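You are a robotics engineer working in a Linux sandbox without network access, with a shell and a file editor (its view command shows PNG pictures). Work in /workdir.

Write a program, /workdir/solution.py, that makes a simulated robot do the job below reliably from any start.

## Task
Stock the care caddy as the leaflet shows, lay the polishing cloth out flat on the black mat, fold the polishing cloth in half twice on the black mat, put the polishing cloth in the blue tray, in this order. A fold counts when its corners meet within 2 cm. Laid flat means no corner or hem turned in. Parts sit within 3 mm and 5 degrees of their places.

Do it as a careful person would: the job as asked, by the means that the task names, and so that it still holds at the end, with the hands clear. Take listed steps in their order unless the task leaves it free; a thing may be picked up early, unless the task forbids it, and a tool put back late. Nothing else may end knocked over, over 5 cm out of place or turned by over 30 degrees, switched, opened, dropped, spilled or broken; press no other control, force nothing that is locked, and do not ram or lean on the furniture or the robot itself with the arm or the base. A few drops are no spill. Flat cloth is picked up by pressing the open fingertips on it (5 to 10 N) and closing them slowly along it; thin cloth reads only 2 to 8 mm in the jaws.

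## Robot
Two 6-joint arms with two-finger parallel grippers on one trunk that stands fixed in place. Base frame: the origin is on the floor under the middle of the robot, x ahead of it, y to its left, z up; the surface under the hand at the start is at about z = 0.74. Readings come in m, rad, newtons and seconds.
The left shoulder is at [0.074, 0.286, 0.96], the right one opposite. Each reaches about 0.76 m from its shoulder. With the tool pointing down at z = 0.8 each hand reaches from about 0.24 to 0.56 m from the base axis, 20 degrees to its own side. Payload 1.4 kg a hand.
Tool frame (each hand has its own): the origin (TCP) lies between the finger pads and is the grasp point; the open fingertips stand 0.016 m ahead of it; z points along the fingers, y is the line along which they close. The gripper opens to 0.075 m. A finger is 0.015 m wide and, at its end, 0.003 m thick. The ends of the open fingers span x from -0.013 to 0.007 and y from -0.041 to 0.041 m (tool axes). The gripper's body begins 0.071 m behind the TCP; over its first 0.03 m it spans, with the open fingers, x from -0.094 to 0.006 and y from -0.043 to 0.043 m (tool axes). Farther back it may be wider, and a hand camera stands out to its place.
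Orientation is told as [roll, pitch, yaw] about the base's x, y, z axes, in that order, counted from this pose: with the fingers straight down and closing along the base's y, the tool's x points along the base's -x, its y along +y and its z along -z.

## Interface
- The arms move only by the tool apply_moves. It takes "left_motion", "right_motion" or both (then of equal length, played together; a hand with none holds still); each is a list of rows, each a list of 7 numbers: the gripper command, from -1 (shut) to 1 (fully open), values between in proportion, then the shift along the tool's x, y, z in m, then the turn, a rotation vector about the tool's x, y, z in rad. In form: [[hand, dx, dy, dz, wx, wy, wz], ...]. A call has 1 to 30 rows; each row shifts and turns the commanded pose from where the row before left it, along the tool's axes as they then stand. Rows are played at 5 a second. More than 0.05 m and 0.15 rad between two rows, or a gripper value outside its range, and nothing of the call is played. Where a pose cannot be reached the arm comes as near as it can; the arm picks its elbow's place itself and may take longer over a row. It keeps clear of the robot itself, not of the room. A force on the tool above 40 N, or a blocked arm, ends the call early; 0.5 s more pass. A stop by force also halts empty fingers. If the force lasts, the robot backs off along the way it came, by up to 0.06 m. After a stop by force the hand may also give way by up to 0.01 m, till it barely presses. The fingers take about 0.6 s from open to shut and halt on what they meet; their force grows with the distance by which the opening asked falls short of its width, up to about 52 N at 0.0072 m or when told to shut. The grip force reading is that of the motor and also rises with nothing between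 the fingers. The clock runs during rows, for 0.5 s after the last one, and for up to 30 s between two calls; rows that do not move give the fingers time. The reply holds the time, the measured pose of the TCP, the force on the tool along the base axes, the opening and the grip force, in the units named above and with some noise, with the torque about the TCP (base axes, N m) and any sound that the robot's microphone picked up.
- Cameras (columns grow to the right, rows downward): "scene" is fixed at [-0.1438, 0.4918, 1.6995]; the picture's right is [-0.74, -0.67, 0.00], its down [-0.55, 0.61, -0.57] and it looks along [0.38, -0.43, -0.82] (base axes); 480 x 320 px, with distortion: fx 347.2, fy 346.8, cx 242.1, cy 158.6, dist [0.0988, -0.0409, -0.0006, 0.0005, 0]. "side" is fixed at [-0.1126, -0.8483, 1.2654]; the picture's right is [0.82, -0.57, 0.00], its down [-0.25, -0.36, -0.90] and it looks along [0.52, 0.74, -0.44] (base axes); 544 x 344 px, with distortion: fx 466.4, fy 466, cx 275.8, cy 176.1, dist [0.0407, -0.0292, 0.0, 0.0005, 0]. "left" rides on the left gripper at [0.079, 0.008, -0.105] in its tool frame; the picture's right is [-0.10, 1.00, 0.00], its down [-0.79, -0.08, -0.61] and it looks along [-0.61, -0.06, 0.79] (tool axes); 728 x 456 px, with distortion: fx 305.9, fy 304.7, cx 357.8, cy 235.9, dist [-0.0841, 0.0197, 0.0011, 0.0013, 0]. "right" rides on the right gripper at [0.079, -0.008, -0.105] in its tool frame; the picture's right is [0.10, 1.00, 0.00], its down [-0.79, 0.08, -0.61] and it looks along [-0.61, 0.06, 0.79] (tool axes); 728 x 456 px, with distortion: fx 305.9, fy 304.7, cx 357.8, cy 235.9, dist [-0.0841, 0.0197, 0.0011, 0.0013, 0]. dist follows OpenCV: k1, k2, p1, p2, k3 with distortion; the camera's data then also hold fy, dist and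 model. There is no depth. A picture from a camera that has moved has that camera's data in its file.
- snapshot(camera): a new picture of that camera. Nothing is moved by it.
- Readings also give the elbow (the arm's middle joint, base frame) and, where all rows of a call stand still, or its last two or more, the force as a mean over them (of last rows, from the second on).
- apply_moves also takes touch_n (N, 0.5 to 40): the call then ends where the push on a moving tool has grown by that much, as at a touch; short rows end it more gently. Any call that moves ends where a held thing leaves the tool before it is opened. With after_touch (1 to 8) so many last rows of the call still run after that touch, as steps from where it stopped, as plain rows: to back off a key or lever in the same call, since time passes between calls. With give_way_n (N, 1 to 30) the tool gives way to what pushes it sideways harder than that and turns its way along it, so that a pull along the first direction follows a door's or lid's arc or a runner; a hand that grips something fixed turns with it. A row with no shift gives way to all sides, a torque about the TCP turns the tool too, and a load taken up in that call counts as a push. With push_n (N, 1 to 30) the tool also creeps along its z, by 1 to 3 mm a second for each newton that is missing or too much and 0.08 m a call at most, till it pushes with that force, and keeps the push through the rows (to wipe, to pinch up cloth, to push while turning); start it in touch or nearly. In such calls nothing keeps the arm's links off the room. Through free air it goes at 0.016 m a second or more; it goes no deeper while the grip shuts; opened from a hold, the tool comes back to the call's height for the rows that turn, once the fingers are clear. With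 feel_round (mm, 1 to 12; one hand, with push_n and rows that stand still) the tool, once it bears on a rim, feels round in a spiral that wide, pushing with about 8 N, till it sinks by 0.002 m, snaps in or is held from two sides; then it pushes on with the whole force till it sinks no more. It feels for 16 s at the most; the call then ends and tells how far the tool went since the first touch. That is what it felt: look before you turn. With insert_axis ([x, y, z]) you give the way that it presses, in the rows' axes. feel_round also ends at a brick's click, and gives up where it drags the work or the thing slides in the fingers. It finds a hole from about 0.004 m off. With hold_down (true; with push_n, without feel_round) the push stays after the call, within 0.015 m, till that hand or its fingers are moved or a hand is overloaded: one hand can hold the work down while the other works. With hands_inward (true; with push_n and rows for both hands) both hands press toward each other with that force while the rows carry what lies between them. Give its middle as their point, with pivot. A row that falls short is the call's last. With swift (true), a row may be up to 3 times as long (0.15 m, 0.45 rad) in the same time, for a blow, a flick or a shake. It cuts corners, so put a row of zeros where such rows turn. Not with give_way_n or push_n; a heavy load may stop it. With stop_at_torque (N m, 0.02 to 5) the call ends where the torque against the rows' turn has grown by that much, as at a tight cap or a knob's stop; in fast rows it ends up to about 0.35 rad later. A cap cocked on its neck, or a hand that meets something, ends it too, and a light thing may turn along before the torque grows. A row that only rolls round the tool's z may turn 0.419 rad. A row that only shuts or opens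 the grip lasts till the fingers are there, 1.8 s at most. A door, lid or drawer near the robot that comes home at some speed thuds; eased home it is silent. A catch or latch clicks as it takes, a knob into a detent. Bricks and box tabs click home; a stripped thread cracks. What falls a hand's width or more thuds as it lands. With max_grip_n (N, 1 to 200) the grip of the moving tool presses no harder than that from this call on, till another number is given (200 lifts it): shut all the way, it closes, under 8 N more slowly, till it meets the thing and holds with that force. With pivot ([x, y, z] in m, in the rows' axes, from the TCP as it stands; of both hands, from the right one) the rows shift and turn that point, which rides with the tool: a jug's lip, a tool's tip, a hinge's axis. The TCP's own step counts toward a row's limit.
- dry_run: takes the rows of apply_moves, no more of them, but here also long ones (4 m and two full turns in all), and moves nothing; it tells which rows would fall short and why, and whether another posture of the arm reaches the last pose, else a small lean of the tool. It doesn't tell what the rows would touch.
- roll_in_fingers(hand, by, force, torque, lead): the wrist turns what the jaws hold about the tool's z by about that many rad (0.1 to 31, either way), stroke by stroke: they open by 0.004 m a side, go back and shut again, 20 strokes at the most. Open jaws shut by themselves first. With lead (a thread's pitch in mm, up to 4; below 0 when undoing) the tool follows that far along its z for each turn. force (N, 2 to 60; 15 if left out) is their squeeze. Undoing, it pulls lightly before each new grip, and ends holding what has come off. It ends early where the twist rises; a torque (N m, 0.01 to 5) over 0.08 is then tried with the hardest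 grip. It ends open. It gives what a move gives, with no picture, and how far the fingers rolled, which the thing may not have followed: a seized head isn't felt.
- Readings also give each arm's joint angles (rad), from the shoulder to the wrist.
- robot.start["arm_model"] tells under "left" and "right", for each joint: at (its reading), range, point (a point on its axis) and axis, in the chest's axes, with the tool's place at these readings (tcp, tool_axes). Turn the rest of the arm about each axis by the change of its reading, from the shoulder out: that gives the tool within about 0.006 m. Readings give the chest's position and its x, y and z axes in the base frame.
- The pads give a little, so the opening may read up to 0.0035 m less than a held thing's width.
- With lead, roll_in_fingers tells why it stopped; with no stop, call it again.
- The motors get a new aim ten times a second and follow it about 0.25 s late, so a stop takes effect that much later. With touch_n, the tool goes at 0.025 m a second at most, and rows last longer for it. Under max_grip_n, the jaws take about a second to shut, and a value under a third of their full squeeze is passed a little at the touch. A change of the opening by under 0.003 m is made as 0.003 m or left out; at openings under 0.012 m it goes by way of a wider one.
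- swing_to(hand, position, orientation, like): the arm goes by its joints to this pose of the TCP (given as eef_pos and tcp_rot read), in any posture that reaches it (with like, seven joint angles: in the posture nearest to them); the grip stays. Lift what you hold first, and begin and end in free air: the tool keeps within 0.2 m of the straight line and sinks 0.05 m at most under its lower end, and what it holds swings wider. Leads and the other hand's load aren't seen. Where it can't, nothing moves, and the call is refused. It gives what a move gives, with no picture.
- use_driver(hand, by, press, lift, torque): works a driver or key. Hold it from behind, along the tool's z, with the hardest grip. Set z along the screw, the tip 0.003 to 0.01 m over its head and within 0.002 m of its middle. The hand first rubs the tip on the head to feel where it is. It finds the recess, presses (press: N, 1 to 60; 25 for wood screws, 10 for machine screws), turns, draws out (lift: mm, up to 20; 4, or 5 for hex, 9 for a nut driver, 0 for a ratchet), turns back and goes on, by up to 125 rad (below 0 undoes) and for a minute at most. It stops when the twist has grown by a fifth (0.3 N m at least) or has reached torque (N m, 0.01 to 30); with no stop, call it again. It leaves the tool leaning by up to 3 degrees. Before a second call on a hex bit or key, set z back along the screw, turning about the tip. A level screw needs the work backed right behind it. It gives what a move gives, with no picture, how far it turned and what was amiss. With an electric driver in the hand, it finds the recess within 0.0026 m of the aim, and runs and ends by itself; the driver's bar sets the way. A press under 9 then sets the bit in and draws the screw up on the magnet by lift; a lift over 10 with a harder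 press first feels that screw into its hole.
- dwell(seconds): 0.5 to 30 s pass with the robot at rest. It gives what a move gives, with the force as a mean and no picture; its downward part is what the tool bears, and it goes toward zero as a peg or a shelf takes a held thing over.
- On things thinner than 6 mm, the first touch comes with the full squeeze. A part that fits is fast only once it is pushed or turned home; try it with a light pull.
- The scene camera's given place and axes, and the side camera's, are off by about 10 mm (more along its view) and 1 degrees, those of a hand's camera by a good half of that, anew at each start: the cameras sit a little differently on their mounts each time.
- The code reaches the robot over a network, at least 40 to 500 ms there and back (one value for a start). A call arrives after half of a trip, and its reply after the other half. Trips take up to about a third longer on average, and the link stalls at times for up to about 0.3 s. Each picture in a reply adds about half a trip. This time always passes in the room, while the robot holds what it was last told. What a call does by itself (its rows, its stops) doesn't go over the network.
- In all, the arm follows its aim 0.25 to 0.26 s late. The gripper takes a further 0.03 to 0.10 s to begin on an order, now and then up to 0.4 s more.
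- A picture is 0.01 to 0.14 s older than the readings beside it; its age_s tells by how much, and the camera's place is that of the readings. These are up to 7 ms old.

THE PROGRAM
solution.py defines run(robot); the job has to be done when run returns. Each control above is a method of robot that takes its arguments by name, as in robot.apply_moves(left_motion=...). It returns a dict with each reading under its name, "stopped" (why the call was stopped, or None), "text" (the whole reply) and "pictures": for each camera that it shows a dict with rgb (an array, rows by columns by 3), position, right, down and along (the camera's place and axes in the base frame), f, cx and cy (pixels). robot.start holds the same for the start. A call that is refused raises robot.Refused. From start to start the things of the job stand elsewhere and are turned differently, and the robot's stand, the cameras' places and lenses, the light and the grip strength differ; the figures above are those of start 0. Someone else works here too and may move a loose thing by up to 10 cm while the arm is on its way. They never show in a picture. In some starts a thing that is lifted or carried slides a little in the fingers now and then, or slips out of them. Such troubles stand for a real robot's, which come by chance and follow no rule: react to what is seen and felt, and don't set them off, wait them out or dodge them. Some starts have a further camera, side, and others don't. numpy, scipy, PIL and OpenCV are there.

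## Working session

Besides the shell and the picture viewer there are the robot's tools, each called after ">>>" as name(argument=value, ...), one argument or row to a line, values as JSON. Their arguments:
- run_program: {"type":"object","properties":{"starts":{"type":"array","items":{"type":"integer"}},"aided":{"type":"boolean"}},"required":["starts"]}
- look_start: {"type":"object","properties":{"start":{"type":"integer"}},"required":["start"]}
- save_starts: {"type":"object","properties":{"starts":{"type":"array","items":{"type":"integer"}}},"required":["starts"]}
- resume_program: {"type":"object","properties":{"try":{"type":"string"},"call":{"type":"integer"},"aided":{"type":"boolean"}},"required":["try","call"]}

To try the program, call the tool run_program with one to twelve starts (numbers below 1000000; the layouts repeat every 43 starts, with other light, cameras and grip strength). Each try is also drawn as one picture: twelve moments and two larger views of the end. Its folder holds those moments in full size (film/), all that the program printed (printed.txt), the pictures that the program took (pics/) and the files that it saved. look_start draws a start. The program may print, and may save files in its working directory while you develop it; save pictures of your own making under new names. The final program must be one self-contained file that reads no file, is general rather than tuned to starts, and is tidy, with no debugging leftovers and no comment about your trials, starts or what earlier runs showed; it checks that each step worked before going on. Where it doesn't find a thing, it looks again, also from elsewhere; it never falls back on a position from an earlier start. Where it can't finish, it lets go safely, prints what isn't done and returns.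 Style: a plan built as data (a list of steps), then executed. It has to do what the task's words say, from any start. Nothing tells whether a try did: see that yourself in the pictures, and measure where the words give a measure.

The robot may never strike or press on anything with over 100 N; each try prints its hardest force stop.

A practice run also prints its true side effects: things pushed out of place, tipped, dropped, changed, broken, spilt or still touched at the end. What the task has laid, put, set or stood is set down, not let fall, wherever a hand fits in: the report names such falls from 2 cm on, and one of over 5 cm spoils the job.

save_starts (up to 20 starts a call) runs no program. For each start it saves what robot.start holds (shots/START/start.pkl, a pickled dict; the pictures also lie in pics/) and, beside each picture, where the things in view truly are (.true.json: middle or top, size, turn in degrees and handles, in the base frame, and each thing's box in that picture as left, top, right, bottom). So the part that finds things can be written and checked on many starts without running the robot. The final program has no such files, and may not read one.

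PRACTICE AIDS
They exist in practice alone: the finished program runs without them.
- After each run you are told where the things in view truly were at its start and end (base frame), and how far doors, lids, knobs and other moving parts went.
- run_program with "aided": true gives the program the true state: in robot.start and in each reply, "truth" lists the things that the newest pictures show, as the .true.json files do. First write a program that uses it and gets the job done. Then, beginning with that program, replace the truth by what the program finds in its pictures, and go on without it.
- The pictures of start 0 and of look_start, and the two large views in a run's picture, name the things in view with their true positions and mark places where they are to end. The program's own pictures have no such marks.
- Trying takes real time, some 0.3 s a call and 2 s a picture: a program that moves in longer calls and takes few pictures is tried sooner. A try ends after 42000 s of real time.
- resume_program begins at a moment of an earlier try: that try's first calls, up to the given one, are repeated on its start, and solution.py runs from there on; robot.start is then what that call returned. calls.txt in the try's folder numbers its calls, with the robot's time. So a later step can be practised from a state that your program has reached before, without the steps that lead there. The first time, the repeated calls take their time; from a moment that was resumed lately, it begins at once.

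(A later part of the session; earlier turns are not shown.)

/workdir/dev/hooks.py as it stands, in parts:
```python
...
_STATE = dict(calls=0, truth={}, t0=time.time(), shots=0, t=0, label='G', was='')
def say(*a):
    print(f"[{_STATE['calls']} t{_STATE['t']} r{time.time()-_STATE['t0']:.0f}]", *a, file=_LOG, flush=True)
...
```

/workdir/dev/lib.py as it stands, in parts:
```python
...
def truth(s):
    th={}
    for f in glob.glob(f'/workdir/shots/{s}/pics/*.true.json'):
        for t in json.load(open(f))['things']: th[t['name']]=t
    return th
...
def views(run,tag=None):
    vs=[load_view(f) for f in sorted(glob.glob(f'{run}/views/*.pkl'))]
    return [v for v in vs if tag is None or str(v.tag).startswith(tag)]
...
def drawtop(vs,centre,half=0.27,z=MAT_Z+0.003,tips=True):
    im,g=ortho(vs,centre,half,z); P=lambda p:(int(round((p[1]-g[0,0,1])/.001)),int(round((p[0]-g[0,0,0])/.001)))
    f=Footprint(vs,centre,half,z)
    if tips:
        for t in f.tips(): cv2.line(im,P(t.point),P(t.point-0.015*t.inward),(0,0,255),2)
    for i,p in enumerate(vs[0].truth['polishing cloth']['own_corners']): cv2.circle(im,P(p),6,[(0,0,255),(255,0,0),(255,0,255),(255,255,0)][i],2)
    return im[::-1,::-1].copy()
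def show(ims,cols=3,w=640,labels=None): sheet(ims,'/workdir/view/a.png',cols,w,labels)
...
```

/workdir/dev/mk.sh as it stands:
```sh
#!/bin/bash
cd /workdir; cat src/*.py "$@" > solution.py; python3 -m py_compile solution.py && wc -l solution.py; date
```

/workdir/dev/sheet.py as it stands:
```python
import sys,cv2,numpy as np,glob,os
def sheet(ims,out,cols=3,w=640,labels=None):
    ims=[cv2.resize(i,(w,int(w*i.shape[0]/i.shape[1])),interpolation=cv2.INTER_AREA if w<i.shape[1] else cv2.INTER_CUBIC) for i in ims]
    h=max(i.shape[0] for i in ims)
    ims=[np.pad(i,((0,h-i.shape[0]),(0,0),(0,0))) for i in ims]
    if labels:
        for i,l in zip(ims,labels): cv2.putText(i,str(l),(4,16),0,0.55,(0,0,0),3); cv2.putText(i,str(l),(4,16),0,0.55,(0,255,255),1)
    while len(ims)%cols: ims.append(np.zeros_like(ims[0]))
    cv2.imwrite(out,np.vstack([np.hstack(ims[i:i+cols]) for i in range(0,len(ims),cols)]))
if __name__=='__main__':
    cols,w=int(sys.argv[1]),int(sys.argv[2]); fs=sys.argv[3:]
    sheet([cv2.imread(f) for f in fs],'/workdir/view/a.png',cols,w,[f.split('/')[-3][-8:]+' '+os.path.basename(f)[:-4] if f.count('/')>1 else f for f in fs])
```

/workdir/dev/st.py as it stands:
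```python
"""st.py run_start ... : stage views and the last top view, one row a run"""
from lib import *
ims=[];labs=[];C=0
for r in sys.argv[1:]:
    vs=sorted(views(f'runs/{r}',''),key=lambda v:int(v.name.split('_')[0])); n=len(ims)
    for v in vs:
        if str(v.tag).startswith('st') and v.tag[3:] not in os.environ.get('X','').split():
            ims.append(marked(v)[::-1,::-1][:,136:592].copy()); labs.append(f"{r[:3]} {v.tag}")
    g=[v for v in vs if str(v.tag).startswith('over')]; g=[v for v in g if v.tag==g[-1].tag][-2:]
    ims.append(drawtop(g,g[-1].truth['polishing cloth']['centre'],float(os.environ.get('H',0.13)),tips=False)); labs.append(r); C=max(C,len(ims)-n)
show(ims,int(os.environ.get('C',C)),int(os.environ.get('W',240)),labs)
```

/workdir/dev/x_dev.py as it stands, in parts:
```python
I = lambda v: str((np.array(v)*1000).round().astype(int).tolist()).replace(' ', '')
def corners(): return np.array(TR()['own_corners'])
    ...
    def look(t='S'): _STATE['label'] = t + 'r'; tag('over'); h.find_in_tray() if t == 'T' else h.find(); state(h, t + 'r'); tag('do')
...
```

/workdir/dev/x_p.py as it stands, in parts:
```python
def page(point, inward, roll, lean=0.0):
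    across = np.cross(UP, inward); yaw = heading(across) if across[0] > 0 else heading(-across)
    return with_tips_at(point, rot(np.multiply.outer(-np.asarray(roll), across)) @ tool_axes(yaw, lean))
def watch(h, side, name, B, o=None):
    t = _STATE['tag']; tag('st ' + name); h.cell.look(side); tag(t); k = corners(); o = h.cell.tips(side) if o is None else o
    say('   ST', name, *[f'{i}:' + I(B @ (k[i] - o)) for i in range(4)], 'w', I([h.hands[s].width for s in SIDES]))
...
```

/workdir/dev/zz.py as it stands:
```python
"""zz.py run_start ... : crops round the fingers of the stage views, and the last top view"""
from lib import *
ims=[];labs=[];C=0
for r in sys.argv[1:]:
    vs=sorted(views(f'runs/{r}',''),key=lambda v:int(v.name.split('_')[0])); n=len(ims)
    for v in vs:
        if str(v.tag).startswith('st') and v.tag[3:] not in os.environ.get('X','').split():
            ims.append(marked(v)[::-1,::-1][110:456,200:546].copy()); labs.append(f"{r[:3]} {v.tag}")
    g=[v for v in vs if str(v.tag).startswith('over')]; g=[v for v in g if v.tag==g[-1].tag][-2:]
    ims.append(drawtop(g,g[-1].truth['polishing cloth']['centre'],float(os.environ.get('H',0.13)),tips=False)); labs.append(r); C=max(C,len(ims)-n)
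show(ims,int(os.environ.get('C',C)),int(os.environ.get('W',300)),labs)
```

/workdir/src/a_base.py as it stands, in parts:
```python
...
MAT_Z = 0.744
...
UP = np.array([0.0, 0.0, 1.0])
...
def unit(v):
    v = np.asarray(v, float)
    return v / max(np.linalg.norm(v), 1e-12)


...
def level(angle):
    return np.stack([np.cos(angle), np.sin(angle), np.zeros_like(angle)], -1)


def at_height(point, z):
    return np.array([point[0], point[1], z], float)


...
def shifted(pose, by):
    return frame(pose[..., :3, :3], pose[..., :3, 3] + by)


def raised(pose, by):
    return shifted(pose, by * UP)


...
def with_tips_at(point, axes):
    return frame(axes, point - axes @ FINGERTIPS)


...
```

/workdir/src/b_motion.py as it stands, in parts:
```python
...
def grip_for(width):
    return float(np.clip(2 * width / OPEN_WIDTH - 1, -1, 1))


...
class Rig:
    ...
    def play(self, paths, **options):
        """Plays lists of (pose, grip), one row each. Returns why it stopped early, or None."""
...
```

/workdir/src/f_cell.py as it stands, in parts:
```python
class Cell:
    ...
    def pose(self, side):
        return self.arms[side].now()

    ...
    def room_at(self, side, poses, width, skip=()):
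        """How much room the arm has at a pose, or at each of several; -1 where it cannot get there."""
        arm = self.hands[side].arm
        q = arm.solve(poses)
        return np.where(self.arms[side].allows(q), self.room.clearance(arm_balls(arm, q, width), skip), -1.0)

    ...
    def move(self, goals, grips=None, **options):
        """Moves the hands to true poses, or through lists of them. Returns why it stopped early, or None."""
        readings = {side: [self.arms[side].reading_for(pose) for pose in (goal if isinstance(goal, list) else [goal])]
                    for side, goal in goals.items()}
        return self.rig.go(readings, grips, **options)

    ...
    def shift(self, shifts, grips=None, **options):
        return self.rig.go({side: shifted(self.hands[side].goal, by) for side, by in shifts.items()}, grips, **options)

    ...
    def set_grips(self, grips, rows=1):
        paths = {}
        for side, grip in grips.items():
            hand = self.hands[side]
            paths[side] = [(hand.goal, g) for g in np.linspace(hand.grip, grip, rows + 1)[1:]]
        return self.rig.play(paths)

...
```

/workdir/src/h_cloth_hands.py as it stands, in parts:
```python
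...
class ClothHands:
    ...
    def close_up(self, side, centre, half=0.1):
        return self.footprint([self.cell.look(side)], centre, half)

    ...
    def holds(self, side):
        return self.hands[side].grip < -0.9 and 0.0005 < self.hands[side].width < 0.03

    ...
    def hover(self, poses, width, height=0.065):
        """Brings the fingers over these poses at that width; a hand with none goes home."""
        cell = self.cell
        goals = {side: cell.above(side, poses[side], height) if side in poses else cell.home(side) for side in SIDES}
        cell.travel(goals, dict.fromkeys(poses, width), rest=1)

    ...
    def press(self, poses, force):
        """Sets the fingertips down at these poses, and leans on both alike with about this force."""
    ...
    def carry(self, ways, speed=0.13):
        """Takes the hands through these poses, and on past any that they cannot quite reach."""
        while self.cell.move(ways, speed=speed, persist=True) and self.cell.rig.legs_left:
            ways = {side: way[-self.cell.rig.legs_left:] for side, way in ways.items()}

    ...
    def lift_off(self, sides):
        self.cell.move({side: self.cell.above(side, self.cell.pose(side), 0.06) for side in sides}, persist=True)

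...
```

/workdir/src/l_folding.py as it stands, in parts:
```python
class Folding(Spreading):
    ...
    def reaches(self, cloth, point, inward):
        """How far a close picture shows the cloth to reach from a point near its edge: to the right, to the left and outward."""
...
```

```bash
cd /workdir; cut -c1-220 runs/12[456]_start4/log.txt | grep -v "Fr open\|END\| in \|z0" | cut -d']' -f2-; X="hump" W=240 ./py dev/zz.py 124_start4 125_start4 126_start4
```

```text
    aim [73,73,5]
    ST hump 0:[85,277,7] 1:[59,-1,1] 2:[57,-4,1] 3:[81,280,5] w [29,75]
    ST before 0:[85,277,8] 1:[68,-1,1] 2:[66,-5,1] 3:[81,280,6] w [38,75]
    ST shut 0:[85,277,9] 1:[67,0,3] 2:[68,-3,1] 3:[81,280,7] w [2,75]
    final roll -5
    ST up 0:[83,210,-82] 1:[18,-33,-40] 2:[67,-70,-90] 3:[79,213,-84] w [2,75]
    ST top 0:[84,127,-120] 1:[23,-3,-35] 2:[91,-13,-124] 3:[80,130,-122] w [2,75]
    ST down 0:[83,29,-51] 1:[34,-37,-22] 2:[108,-84,-59] 3:[79,32,-53] w [2,75]
    ST placed 0:[84,16,-9] 1:[67,12,12] 2:[111,-98,-17] 3:[80,19,-12] w [2,75]
    rolls [60, 55, 40, 25, 10, -5, -15, -10, -10, -7, -8]
 STATE Gr open 0.3 area 0.0243 sides [152,122,172,183] fill 0.804 dent 64 yaw -1 box [177,171] mat 1 MEET {10:18,20:116,30:4,31:16,32:119} z [7,17,1,6]
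    aim [73,72,5]
    ST hump 0:[74,276,7] 1:[48,1,1] 2:[45,-3,1] 3:[71,280,5] w [29,75]
    ST before 0:[74,276,8] 1:[51,-2,1] 2:[48,-5,1] 3:[70,279,6] w [38,75]
    ST shut 0:[73,276,12] 1:[54,2,4] 2:[50,-1,8] 3:[69,279,8] w [3,75]
    final roll -5
    ST up 0:[71,208,-45] 1:[60,-22,3] 2:[56,-18,6] 3:[67,211,-49] w [3,75]
    ST top 0:[71,124,-67] 1:[59,25,-11] 2:[57,16,-7] 3:[67,128,-71] w [3,75]
    ST down 0:[69,30,-28] 1:[64,15,-2] 2:[58,11,0] 3:[66,33,-32] w [3,75]
    ST placed 0:[72,23,-18] 1:[65,13,1] 2:[58,10,3] 3:[69,26,-21] w [3,75]
    rolls [58, 35, 13, -7, -24, -25, -18, -14, -7, -8, -3]
 STATE Gr open 0.27 area 0.0218 sides [147,148,147,145] fill 0.978 dent 1 yaw -2 box [150,148] mat 1 at [[6,-2,5],[-4,-1,17],[-5,6,13],[4,-3,3]] MAX 16 xy 14
    aim [73,72,5]
    ST hump 0:[68,278,7] 1:[45,3,1] 2:[41,-3,1] 3:[65,281,5] w [29,75]
    ST before 0:[68,278,8] 1:[54,2,1] 2:[51,-3,1] 3:[65,281,6] w [38,75]
    ST shut 0:[67,278,12] 1:[49,6,4] 2:[49,2,3] 3:[64,281,8] w [2,75]
    final roll -5
    ST up 0:[62,207,-80] 1:[49,-32,-7] 2:[44,-38,-13] 3:[58,211,-84] w [2,75]
    ST top 0:[65,125,-119] 1:[44,17,-2] 2:[52,-15,4] 3:[61,128,-123] w [2,75]
    ST down 0:[62,28,-53] 1:[55,8,5] 2:[51,-30,5] 3:[59,31,-58] w [2,75]
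    ST placed 0:[61,22,-16] 1:[53,13,15] 2:[49,-20,14] 3:[59,24,-18] w [2,75]
    rolls [60, 41, 21, 2, -15, -20, -13, -15, -11, -9, -5]
 STATE Gr open 0.28 area 0.0234 sides [148,160,154,155] fill 0.943 dent 13 yaw -6 box [155,160] mat 0 at [[1,10,4],[-3,-13,7],[3,-6,11],[-1,9,2]] MAX 24 xy 23
```

View /workdir/view/a.png

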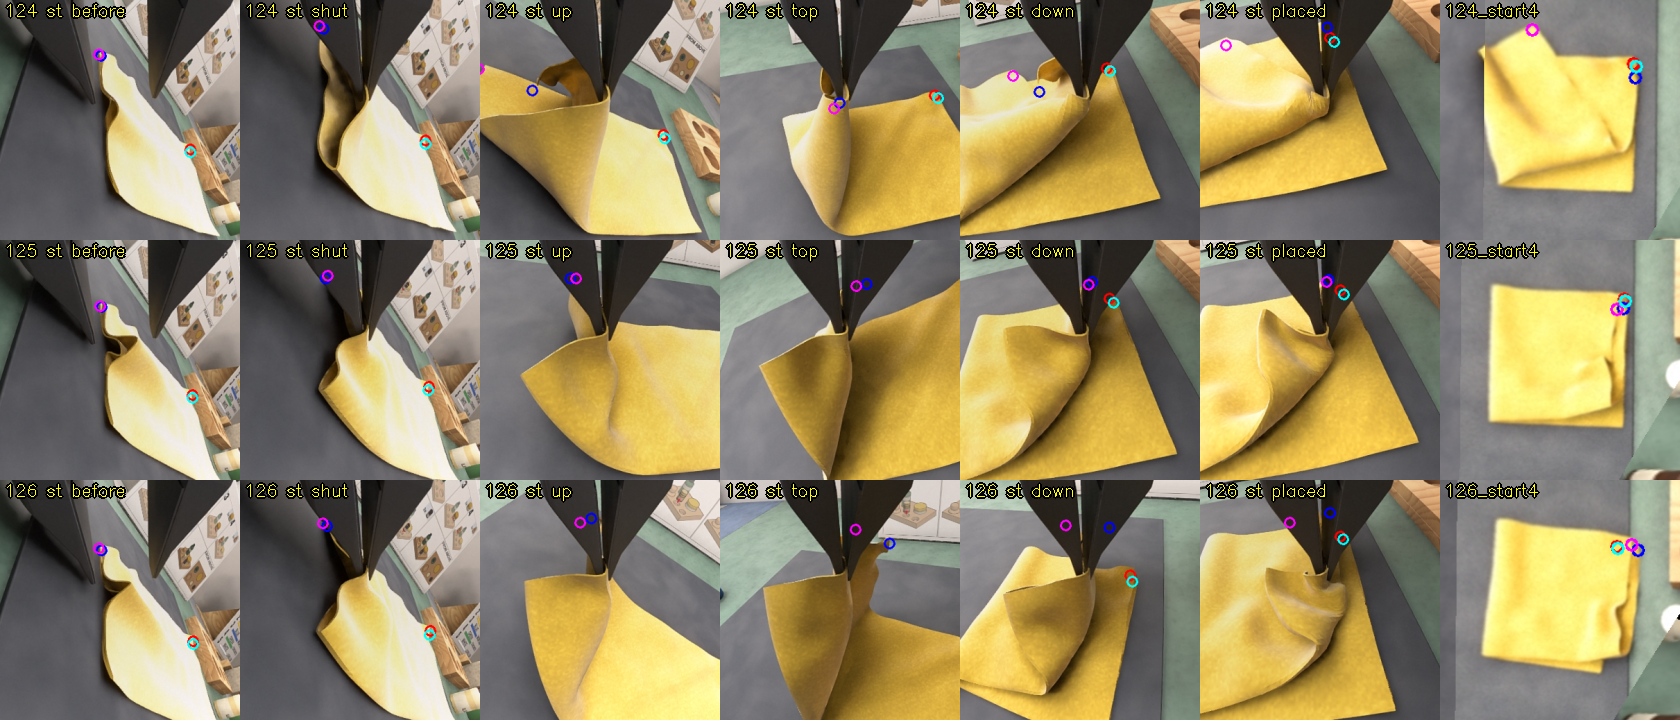

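```bash
cd /workdir; for s in 0 3 4 5 6 8 9 10 12 14 16; do echo "== $s"; awk '/STATE S/{last=$0} /STATE F/{print last; for(i=0;i<n;i++)print g[i]; print; n=0} /GOT/{g[n++]=$0} /STATE [GT]/{n=0}' runs/118_start$s/log.txt | sed -E 's/^\[([0-9]+)[^]]*\]/\1/; s/open [0-9.]+ area [0-9.]+ //; s/sides [^ ]* fill [^ ]* dent [0-9]+ //; s/off \[[^ ]* miss [^ ]* //; s/ tips [^ ]*//' | cut -c1-130; done
```

```text
== 0
212 STATE S8 yaw -1 blunt [3,2,4,5] true [7,-9,-7,7] z [1,5,8,1]
226    GOT l [125,128] off -1.4 w 2.1 true 117(0) 128(3) z [1,1,6,9]
227    GOT r [112,129] off -8.2 w 2.1 true 127(2) 112(1) z [1,1,6,9]
239    GOT r [125,102] off 11.4 w 2.4 true 139(2) 87(1) z [1,1,6,8]
251    GOT r [122,114] off 4.0 w 2.7 true 136(2) 98(1) z [1,1,6,8]
258 STATE F9 yaw -3 box [147,297] mat 1 MEET {21:14,30:9} z [2,1,7,11]
== 3
148 STATE S5 yaw 1 blunt [2,3,4,2] true [-10,16,13,-14] z [4,9,18,1]
161    GOT l [126,123] off 1.3 w 2.2 true 144(1) 102(0) z [18,1,4,9]
162    GOT r [134,123] off 5.7 w 2.2 true 117(3) 135(2) z [18,1,4,9]
175    GOT r [115,125] off -5.0 w 2.6 true 98(3) 136(2) z [18,1,4,8]
187    GOT r [101,125] off -12.4 w 2.9 true 84(3) 136(2) z [18,1,4,9]
200    GOT r [101,99] off 1.2 w 2.9 true 84(3) 109(2) z [18,1,1,9]
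207 STATE F6 yaw -7 box [143,311] mat 0 MEET {10:21,32:59} z [17,2,1,9]
== 4
238 STATE S9 yaw -0 blunt [5,4,6,4] true [-1,0,7,3] z [1,7,1,1]
250    GOT l [123,131] off -3.9 w 2.0 true 130(2) 120(1) z [4,1,1,1]
251    GOT r [127,128] off -0.4 w 2.0 true 123(0) 129(3) z [4,1,1,1]
258 STATE F10 yaw -2 box [148,294] mat 1 MEET {21:4,30:5} z [9,1,1,7]
== 5
123 STATE S4 yaw -1 blunt [2,3,2,3] true [-13,7,10,-6] z [1,1,1,1]
137    GOT l [127,122] off 2.6 w 2.1 true 137(1) 115(2) z [1,1,1,2]
138    GOT r [126,122] off 2.1 w 2.0 true 113(3) 141(0) z [1,1,1,2]
145 STATE F5 yaw 0 box [146,295] mat 1 MEET {21:25,30:2} z [5,1,3,6]
== 6
144 STATE S5 yaw -0 blunt [3,5,4,2] true [6,-11,-4,18] z [1,10,14,4]
155    GOT l [91,124] off -16.5 w 2.2 true 70(2) 138(1) z [10,14,5,1]
156    GOT r [134,129] off 2.1 w 2.2 true 139(0) 111(3) z [10,14,5,1]
170    GOT l [123,100] off 11.3 w 2.2 true 102(2) 113(1) z [9,14,6,1]
184    GOT l [118,99] off 9.4 w 2.2 true 96(2) 112(1) z [10,14,6,1]
197    GOT l [118,98] off 10.0 w 2.4 true 97(2) 111(1) z [10,14,6,1]
204 STATE F6 yaw -3 box [161,303] mat 1 MEET {21:54,30:24} z [14,17,1,3]
== 8
148 STATE S5 yaw -1 blunt [2,7,2,3] true [-1,3,-1,-5] z [1,1,9,1]
159    GOT l [123,126] off -1.4 w 2.1 true 128(2) 123(3) z [1,1,1,9]
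160    GOT r [128,127] off 0.6 w 2.3 true 121(0) 124(1) z [1,1,1,9]
167 STATE F6 yaw -3 box [144,296] mat 1 MEET {10:24,32:7} z [1,1,3,10]
== 9
168 STATE S6 yaw 1 blunt [3,4,-1,4] true [3,1,-6,2] z [4,1,4,1]
182    GOT l [123,104] off 9.4 w 2.2 true 118(1) 108(0) z [5,1,4,1]
183    GOT r [123,125] off -1.4 w 2.2 true 127(3) 121(2) z [5,1,4,1]
194    GOT l [107,125] off -8.8 w 2.2 true 103(1) 129(0) z [5,1,3,1]
209    GOT l [109,103] off 2.7 w 2.4 true 105(1) 108(0) z [4,1,3,1]
216 STATE F7 yaw 3 box [146,309] mat 1 MEET {10:22,32:15} z [7,2,1,3]
== 10
154 STATE S7 yaw -0 blunt [2,5,3,3] true [9,-2,-3,3] z [1,9,4,10]
168    GOT l [129,134] off -2.7 w 2.1 true 118(1) 137(2) z [1,10,4,10]
169    GOT r [123,124] off -0.5 w 2.2 true 129(3) 117(0) z [1,10,4,10]
176 STATE F8 yaw 2 box [147,298] mat 1 MEET {21:22,30:6} z [7,1,10,13]
== 12
241 STATE S9 yaw 0 blunt [8,4,5,3] true [4,-9,-1,10] z [1,7,1,7]
253    GOT l [120,130] off -5.0 w 2.0 true 112(0) 137(3) z [7,1,6,1]
254    GOT r [114,132] off -9.1 w 2.3 true 114(2) 124(1) z [7,1,6,1]
266    GOT l [111,112] off -0.5 w 2.3 true 100(0) 119(3) z [6,1,7,1]
267    GOT r [124,114] off 4.7 w 2.3 true 124(2) 108(1) z [6,1,7,1]
278    GOT r [130,111] off 9.3 w 2.3 true 129(2) 105(1) z [6,1,7,1]
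289    GOT r [126,115] off 5.4 w 7.8 true 126(2) 110(1) z [6,1,7,1]
296 STATE F10 yaw 0 box [149,304] mat 1 MEET {21:30,30:8} z [1,13,18,6]
== 14
122 STATE S5 yaw 1 blunt [5,10,3,3] true [5,-8,-10,13] z [2,2,4,1]
134    GOT l [127,131] off -2.0 w 1.9 true 114(1) 139(0) z [5,1,3,2]
135    GOT r [134,128] off 2.9 w 2.2 true 138(3) 116(2) z [5,1,3,2]
142 STATE F6 yaw 1 box [148,295] mat 1 MEET {10:9,32:8} z [10,1,4,8]
274 STATE S12 yaw 2 blunt [2,3,3,3] true [4,-8,-5,13] z [3,3,14,1]
288    GOT l [129,128] off 0.1 w 1.9 true 114(1) 135(0) z [14,1,2,3]
289    GOT r [131,123] off 4.1 w 2.2 true 139(3) 115(2) z [14,1,2,3]
300 STATE F13 yaw 1 box [147,298] mat 1 MEET {10:15,32:10} z [22,10,1,11]
== 16
99 STATE S4 yaw -0 blunt [2,4,3,2] true [-6,-5,7,3] z [4,1,1,3]
113    GOT l [132,121] off 5.1 w 2.3 true 127(3) 125(0) z [1,1,5,3]
114    GOT r [130,126] off 2.1 w 2.3 true 123(1) 135(2) z [1,1,5,3]
128    GOT l [131,119] off 5.6 w 2.1 true 127(3) 124(0) z [1,1,5,3]
140    GOT l [118,105] off 6.3 w 2.3 true 113(3) 110(0) z [1,1,5,3]
152    GOT l [102,111] off -4.5 w 2.5 true 98(3) 114(0) z [1,1,5,3]
159 STATE F5 yaw 2 box [146,294] mat 1 MEET {21:7,30:13} z [1,7,1,1]
```

```bash
cd /workdir; grep -l "def f1(" dev/*.py; grep -h -A22 "def f1(" dev/x_f.py | cut -c1-260 | head -40; for r in 067 068 069 070; do cut -c1-200 runs/${r}_start10/log.txt | grep -v END; done; W=270 H=0.17 ./py dev/st.py 067_start10 068_start10 069_start10 070_start10
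```

```text
[86 t135.1 r450] STATE Sr open 0.94 area 0.0781 sides [277,276,276,286] fill 0.949 dent 3 yaw 1 off [14,-7] miss [5,3,-3,4] blunt [3,4,2,2] true [11,-3,-8,4] z [3,2,8,8]
[89 t138.3 r454]    hem left [[-4,-4,0],[-3,-2,0]] [[8,-4,0],[0,-5,0]] 276
[90 t138.3 r455]    hem right [[-1,4,0],[-4,3,0]] [[4,0,0],[-3,-1,0]] 274
[99 t148.3 r502]    TENT l w 2.1 seen a 1.9 span 265 true shift 1.5 tips off 5.5 r w 2.2 seen a -11.6 span 247 true shift 5.0 tips off -5.0
[106 t162.1 r559] STATE Fr open 0.52 area 0.0433 sides [153,289,139,300] fill 0.914 dent 10 yaw -6 box [157,302] mat 1 MEET {21:31,30:15}
[86 t135.2 r5] STATE Sr open 0.94 area 0.0782 sides [277,276,276,287] fill 0.947 dent 3 yaw 1 off [14,-7] miss [5,2,-3,4] blunt [4,3,1,2] true [11,-3,-9,5] z [3,2,8,8]
[89 t138.4 r9]    hem left [[-4,-5,0],[-4,-3,0]] [[8,-4,0],[0,-5,0]] 276
[90 t138.4 r10]    hem right [[-2,4,0],[-4,3,0]] [[4,0,0],[-3,-1,0]] 274
[101 t150.2 r56]    TENT l w 1.8 seen a 6.0 span 252 true shift -4.3 tips off 7.2 r w 1.9 seen a -8.0 span 250 true shift 5.5 tips off -2.1
[86 t135.3 r5] STATE Sr open 0.94 area 0.0782 sides [277,276,276,287] fill 0.947 dent 3 yaw 1 off [14,-7] miss [5,2,-3,4] blunt [4,2,1,2] true [11,-3,-9,5] z [3,2,8,8]
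[89 t138.5 r9]    hem left [[-3,-4,0],[-3,-2,0]] [[8,-4,0],[-1,-6,0]] 276
[90 t138.5 r10]    hem right [[-1,4,0],[-4,3,0]] [[4,0,0],[-3,-2,0]] 274
[98 t149.7 r50]    note apply_moves {} {'stopped': 'stopped in row 6 (left hand): the held thing left the tool; the commanded pose is now the measured one', 'stopped in row 6 (left hand)': 'the held t
[102 t152.2 r68]    TENT l w 2.1 seen a 12.8 span 255 true shift -9.0 tips off 6.2 r w 2.5 seen a -5.5 span 235 true shift -0.1 tips off -5.6
[86 t135.3 r5] STATE Sr open 0.94 area 0.0782 sides [277,276,276,287] fill 0.947 dent 3 yaw 1 off [14,-7] miss [5,2,-3,4] blunt [4,3,1,2] true [11,-3,-9,5] z [3,2,8,8]
[89 t138.4 r9]    hem left [[-3,-4,0],[-3,-3,0]] [[8,-4,0],[0,-4,0]] 276
[90 t138.4 r10]    hem right [[-2,4,0],[-4,3,0]] [[4,0,0],[-3,-2,0]] 274
[101 t156.3 r99]    TENT l w 2.4 seen a 0.2 span 230 true shift -0.5 tips off 3.9 r w 2.7 seen a -12.4 span 219 true shift 7.0 tips off -4.5
```

View /workdir/view/a.png

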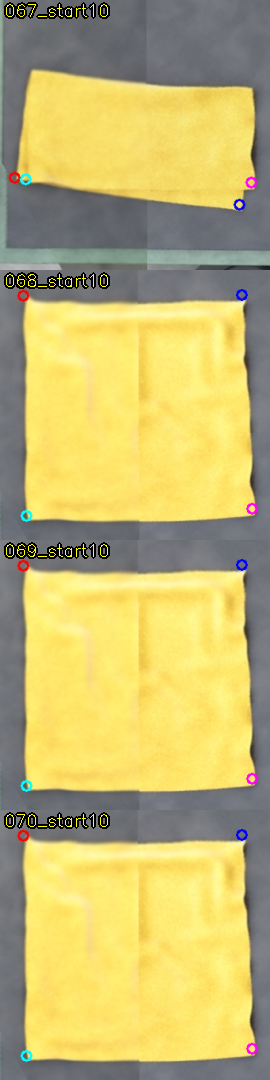

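```bash
cd /workdir; cat >> dev/x_p.py <<'E'
def p2(h, e=1, side='left', W=42, edge=7, F=10.0, lean=10, aside=0, high=0.6, lead=35, short=17, zend=11, op=44, wipe=70, zs=8, stop=0, slack=0.12, more=()):
    cell, quad, R = h.cell, h.quad, math.radians
    W, edge, aside = [v/1000 for v in (W, edge, aside)]; lean = R(lean)
    ends = [at_height(quad.corners[i].mean(axis=0), MAT_Z) for i in ([2, 3], [0, 1])][::e]; inward = unit(ends[1] - ends[0]); ahead = level(quad.yaw); B = np.array([ahead, inward, UP])
    inset = edge + W/2; point = ends[0] + inset*inward; pose = page(point, inward, 0.0, lean)
    h.hover({side: pose}, W, 0.09)
    right, left, out = h.reaches(h.close_up(side, quad.middle, 0.2), point, inward); say('   aim', I([right, left, out]))
    point = point + (left - right)/2*np.cross(UP, inward) + (inset - out)*inward + aside*ahead; pose = with_tips_at(point, pose[:3, :3]); hem = point - (inset - 0.005)*inward
    watch(h, side, 'aim', B, hem)
    h.press({side: pose}, F); watch(h, side, 'press', B, hem)
    hand = h.hands[side]; g0 = hand.goal
    cell.rig.play({side: [(shifted(g0, (W - w)/2*inward*0.5), grip_for(w)) for w in np.linspace(W, 0.006, 6)[1:]] + [(shifted(g0, W/4*inward), -1.0)]})
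    cell.move({side: raised(shifted(pose, W/4*inward), 0.015)}, {side: -1.0}, speed=0.1, persist=True); watch(h, side, 'shut', B)
    if stop == 1 or not h.holds(side): return
    mid = at_height(hem + 0.139*inward, MAT_Z + 0.005); L = 0.139 - 0.02
    last = mid + (0.139 - short/1000)*inward + (zend/1000 - 0.005)*UP
    def fit(p, want):
        rolls = want + np.radians(np.arange(0, 120, 5)); ps = page(p, inward, rolls, lean)
        i = np.argmax(cell.room_at(side, ps, 0.01) > 0.003); _STATE.setdefault('rolls', []).append(round(math.degrees(rolls[i]))); return ps[i]
    def arc(t):
        t = R(t); r = L*(1 - slack*math.sin(2*t)**2) if t < math.pi/2 else L
        return fit(mid + r*(high*math.sin(t)*UP - math.cos(t)*inward), min(0, math.pi/2 - t - R(lead))*min(1, (math.pi - t)*1.5))
    h.carry({side: [arc(t) for t in (35, 50, 65, 80, 95)]}, 0.1); watch(h, side, 'top', B)
    h.carry({side: [arc(t) for t in (110, 125, 140, 152, 163)] + [fit(last, 0.0)]}, 0.1); watch(h, side, 'placed', B); say('   rolls', _STATE.pop('rolls'))
    cell.set_grips({side: grip_for(op/1000)}, 5); watch(h, side, 'open', B, last)
    cell.shift({side: (zs - zend)/1000*UP}); cell.shift({side: wipe/1000*inward}, speed=0.05); watch(h, side, 'wiped', B, last); h.lift_off([side])
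E
dev/mk.sh dev/hooks.py dev/x_dev.py dev/x_p.py; cat >> dev/resume.txt <<'E'
127 118_start4 258 look('F');p2(h);look('G')
128 118_start4 258 look('F');p2(h,W=48,edge=4,aside=8,high=0.8,zs=10);look('G')
E
```

```text
2908 solution.py
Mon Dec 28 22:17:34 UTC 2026
```

>>> resume_program(
  try="118_start4",
  call=258,
  aided=true,
)

```text
start 4: the program ran to its end; ended at 381 s after 27 calls; force stops 0; side effects: none; picture: runs/127_start4/film.png
truly, at the start (base frame, m): floor oil bottle middle [0.307, -0.371, 0.79], turned -9.0 degrees; beeswax jar middle [0.217, -0.405, 0.76], turned -30.0 degrees; felt buffer middle [0.242, -0.295, 0.764], turned 134.0 degrees; light stain pot middle [0.311, -0.217, 0.763], turned -86.0 degrees; dark stain pot middle [0.202, -0.18, 0.763], turned -34.0 degrees; polishing cloth middle [0.54, 0.347, 0.757], its own corners [[0.495, 0.348, 0.741], [0.536, 0.25, 0.741], [0.476, 0.334, 0.753], [0.635, 0.452, 0.742]], 24% lying open; black mat top [0.353, 0.03, 0.744], turned -90.0 degrees; tray top [0.282, 0.381, 0.744], turned -91.0 degrees; care caddy middle [0.423, -0.295, 0.753], turned -90.0 degrees; blue tray middle [0.282, 0.381, 0.75], turned -91.0 degrees; leaflet middle [0.706, -0.135, 0.873], turned -89.0 degrees
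truly, at the end (base frame, m): floor oil bottle middle [0.307, -0.371, 0.79], turned -9.0 degrees; beeswax jar middle [0.217, -0.405, 0.76], turned -30.0 degrees; felt buffer middle [0.242, -0.295, 0.764], turned 134.0 degrees; light stain pot middle [0.311, -0.217, 0.763], turned -86.0 degrees; dark stain pot middle [0.202, -0.18, 0.763], turned -34.0 degrees; polishing cloth middle [0.348, -0.074, 0.752], its own corners [[0.4, -0.154, 0.75], [0.4, -0.123, 0.76], [0.449, -0.035, 0.745], [0.396, -0.158, 0.748]], 30% lying open; black mat top [0.353, 0.03, 0.744], turned -90.0 degrees; tray top [0.282, 0.381, 0.744], turned -91.0 degrees; blue tray middle [0.282, 0.381, 0.75], turned -91.0 degrees; care caddy middle [0.423, -0.295, 0.753], turned -90.0 degrees
```

>>> resume_program(
  try="118_start4",
  call=258,
  aided=true,
)

```text
start 4: the program ran to its end; ended at 377 s after 27 calls; force stops 0; side effects: none; picture: runs/128_start4/film.png
truly, at the start (base frame, m): floor oil bottle middle [0.307, -0.371, 0.79], turned -9.0 degrees; beeswax jar middle [0.217, -0.405, 0.76], turned -30.0 degrees; felt buffer middle [0.242, -0.295, 0.764], turned 134.0 degrees; light stain pot middle [0.311, -0.217, 0.763], turned -86.0 degrees; dark stain pot middle [0.202, -0.18, 0.763], turned -34.0 degrees; polishing cloth middle [0.54, 0.347, 0.757], its own corners [[0.495, 0.348, 0.741], [0.536, 0.25, 0.741], [0.476, 0.334, 0.753], [0.635, 0.452, 0.742]], 24% lying open; black mat top [0.353, 0.03, 0.744], turned -90.0 degrees; tray top [0.282, 0.381, 0.744], turned -91.0 degrees; care caddy middle [0.423, -0.295, 0.753], turned -90.0 degrees; blue tray middle [0.282, 0.381, 0.75], turned -91.0 degrees; leaflet middle [0.706, -0.135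, 0.873], turned -89.0 degrees
truly, at the end (base frame, m): floor oil bottle middle [0.307, -0.371, 0.79], turned -9.0 degrees; beeswax jar middle [0.217, -0.405, 0.76], turned -30.0 degrees; felt buffer middle [0.242, -0.295, 0.764], turned 134.0 degrees; light stain pot middle [0.311, -0.217, 0.763], turned -86.0 degrees; dark stain pot middle [0.202, -0.18, 0.763], turned -34.0 degrees; polishing cloth middle [0.348, -0.08, 0.751], its own corners [[0.4, -0.155, 0.749], [0.398, -0.119, 0.758], [0.43, -0.026, 0.747], [0.396, -0.159, 0.748]], 28% lying open; black mat top [0.353, 0.03, 0.744], turned -90.0 degrees; tray top [0.282, 0.381, 0.744], turned -91.0 degrees; blue tray middle [0.282, 0.381, 0.75], turned -91.0 degrees; care caddy middle [0.423, -0.295, 0.753], turned -90.0 degrees
```

```bash
cd /workdir; cut -c1-220 runs/12[78]_start4/log.txt | grep -v "Fr open\|END\| in \|z0" | cut -d']' -f2-; X="aim" W=240 ./py dev/zz.py 127_start4 128_start4
```

```text
    aim [73,64,25]
    ST aim 0:[73,279,9] 1:[67,1,1] 2:[65,-3,1] 3:[69,282,7] w [42,75]
    ST press 0:[73,279,9] 1:[67,1,1] 2:[65,-3,1] 3:[69,282,7] w [42,75]
    ST shut 0:[68,236,-1] 1:[57,-32,-9] 2:[60,-37,-11] 3:[64,243,-4] w [2,75]
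    ST top 0:[67,114,-68] 1:[60,-10,-27] 2:[90,-101,-77] 3:[62,122,-71] w [2,75]
    ST placed 0:[66,12,-7] 1:[62,-23,2] 2:[101,-113,-13] 3:[62,17,-9] w [2,75]
    rolls [0, 0, -10, -25, -25, -20, -15, -10, -6, -8, 0]
    ST open 0:[64,2,-6] 1:[66,-29,6] 2:[112,-117,-10] 3:[60,6,-7] w [44,75]
    ST wiped 0:[58,38,-5] 1:[56,6,5] 2:[100,-84,-10] 3:[54,42,-7] w [44,75]
 STATE Gr open 0.3 area 0.0240 sides [216,132,136,218] fill 0.746 dent 70 yaw -9 box [178,181] mat 0 MEET {10:32,21:101,30:6,31:37} z [6,16,1,4]
    aim [73,58,25]
    ST aim 0:[68,279,9] 1:[62,1,1] 2:[60,-3,1] 3:[64,282,7] w [48,75]
    ST press 0:[68,279,9] 1:[62,1,1] 2:[60,-3,1] 3:[64,282,7] w [48,75]
    ST shut 0:[65,230,-1] 1:[53,-30,-9] 2:[52,-37,-11] 3:[60,237,-3] w [2,75]
    ST top 0:[62,113,-90] 1:[56,-18,-21] 2:[90,-70,-100] 3:[57,120,-92] w [2,75]
    ST placed 0:[63,9,-9] 1:[53,-30,-6] 2:[82,-122,-11] 3:[59,13,-11] w [2,75]
    rolls [0, 0, -10, -25, -20, -15, -10, -10, -6, -3, 0]
    ST open 0:[62,1,-6] 1:[60,-38,1] 2:[85,-129,-8] 3:[58,6,-7] w [44,75]
    ST wiped 0:[53,38,-5] 1:[50,0,2] 2:[78,-91,-8] 3:[49,43,-7] w [44,75]
 STATE Gr open 0.28 area 0.0228 sides [178,112,149,185] fill 0.765 dent 57 yaw -9 box [182,164] mat 0 MEET {10:37,21:98,30:5,31:41} z [5,14,3,4]
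```

View /workdir/view/a.png

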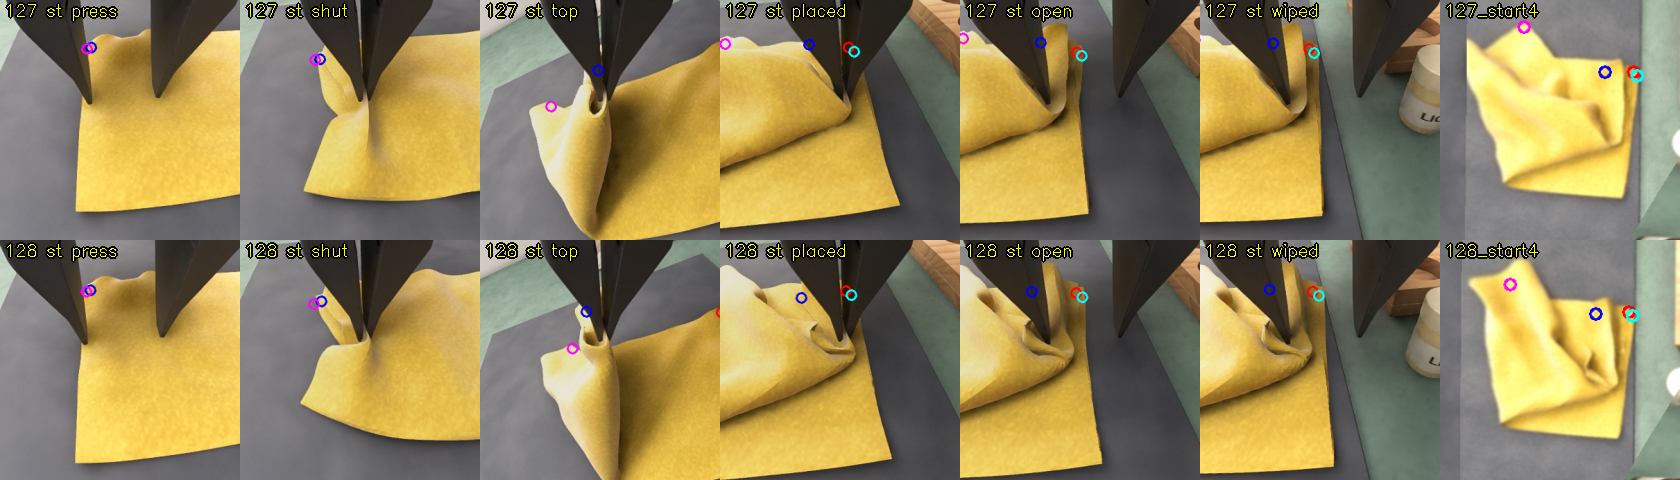

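```bash
cd /workdir; cat > dev/t.py <<'E'
from lib import *
ims=[];labs=[]
for s in (5,8,10,14,4,0):
    vs=sorted(views(f'runs/118_start{s}',''),key=lambda v:int(v.name.split('_')[0]))
    f=[v for v in vs if str(v.tag).startswith('over F')]; f=[v for v in f if v.tag==f[0].tag][-2:]
    n=int(f[0].name.split('_')[0]); p=[v for v in vs if str(v.tag).startswith('over S') and int(v.name.split('_')[0])<n]; p=[v for v in p if v.tag==p[-1].tag][-2:]
    for g in (p,f):
        t=g[-1].truth['polishing cloth']; k=np.array(t['own_corners']); print(s,g[-1].tag,((k-[*t['centre'][:2],MAT_Z])*1000).round().astype(int).tolist())
        ims.append(drawtop(g,t['centre'],0.165,tips=False)); labs.append(f'{s} {g[-1].tag}')
show(ims[::2]+ims[1::2],6,280,labs[::2]+labs[1::2])
E
./py dev/t.py
```

```text
5 over S4 [[-144, -138, 1], [-139, 146, 1], [144, 139, 1], [138, -148, 1]]
5 over F5 [[64, -144, 5], [44, 128, 1], [65, 143, 3], [66, -144, 6]]
8 over S5 [[134, -146, 1], [-139, -139, 1], [-142, 145, 1], [140, 136, 9]]
8 over F6 [[63, -145, 1], [39, -144, 1], [74, 139, 3], [75, 137, 10]]
10 over S7 [[-142, -143, 1], [-141, 140, 10], [144, 142, 4], [139, -143, 9]]
10 over F8 [[74, -139, 7], [46, 133, 1], [61, 147, 10], [71, -138, 13]]
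14 over S5 [[140, 144, 4], [-146, 139, 1], [-141, -144, 2], [145, -129, 2]]
14 over F6 [[66, 143, 10], [65, 143, 1], [70, -141, 4], [69, -134, 8]]
4 over S9 [[141, -142, 7], [144, 139, 1], [-141, 140, 1], [-137, -142, 1]]
4 over F10 [[65, -142, 9], [70, 136, 1], [68, 140, 1], [61, -145, 7]]
0 over S8 [[-146, 140, 1], [-137, -145, 1], [146, -143, 5], [133, 139, 8]]
0 over F9 [[69, 138, 2], [54, -148, 1], [67, -145, 7], [67, 140, 11]]
```

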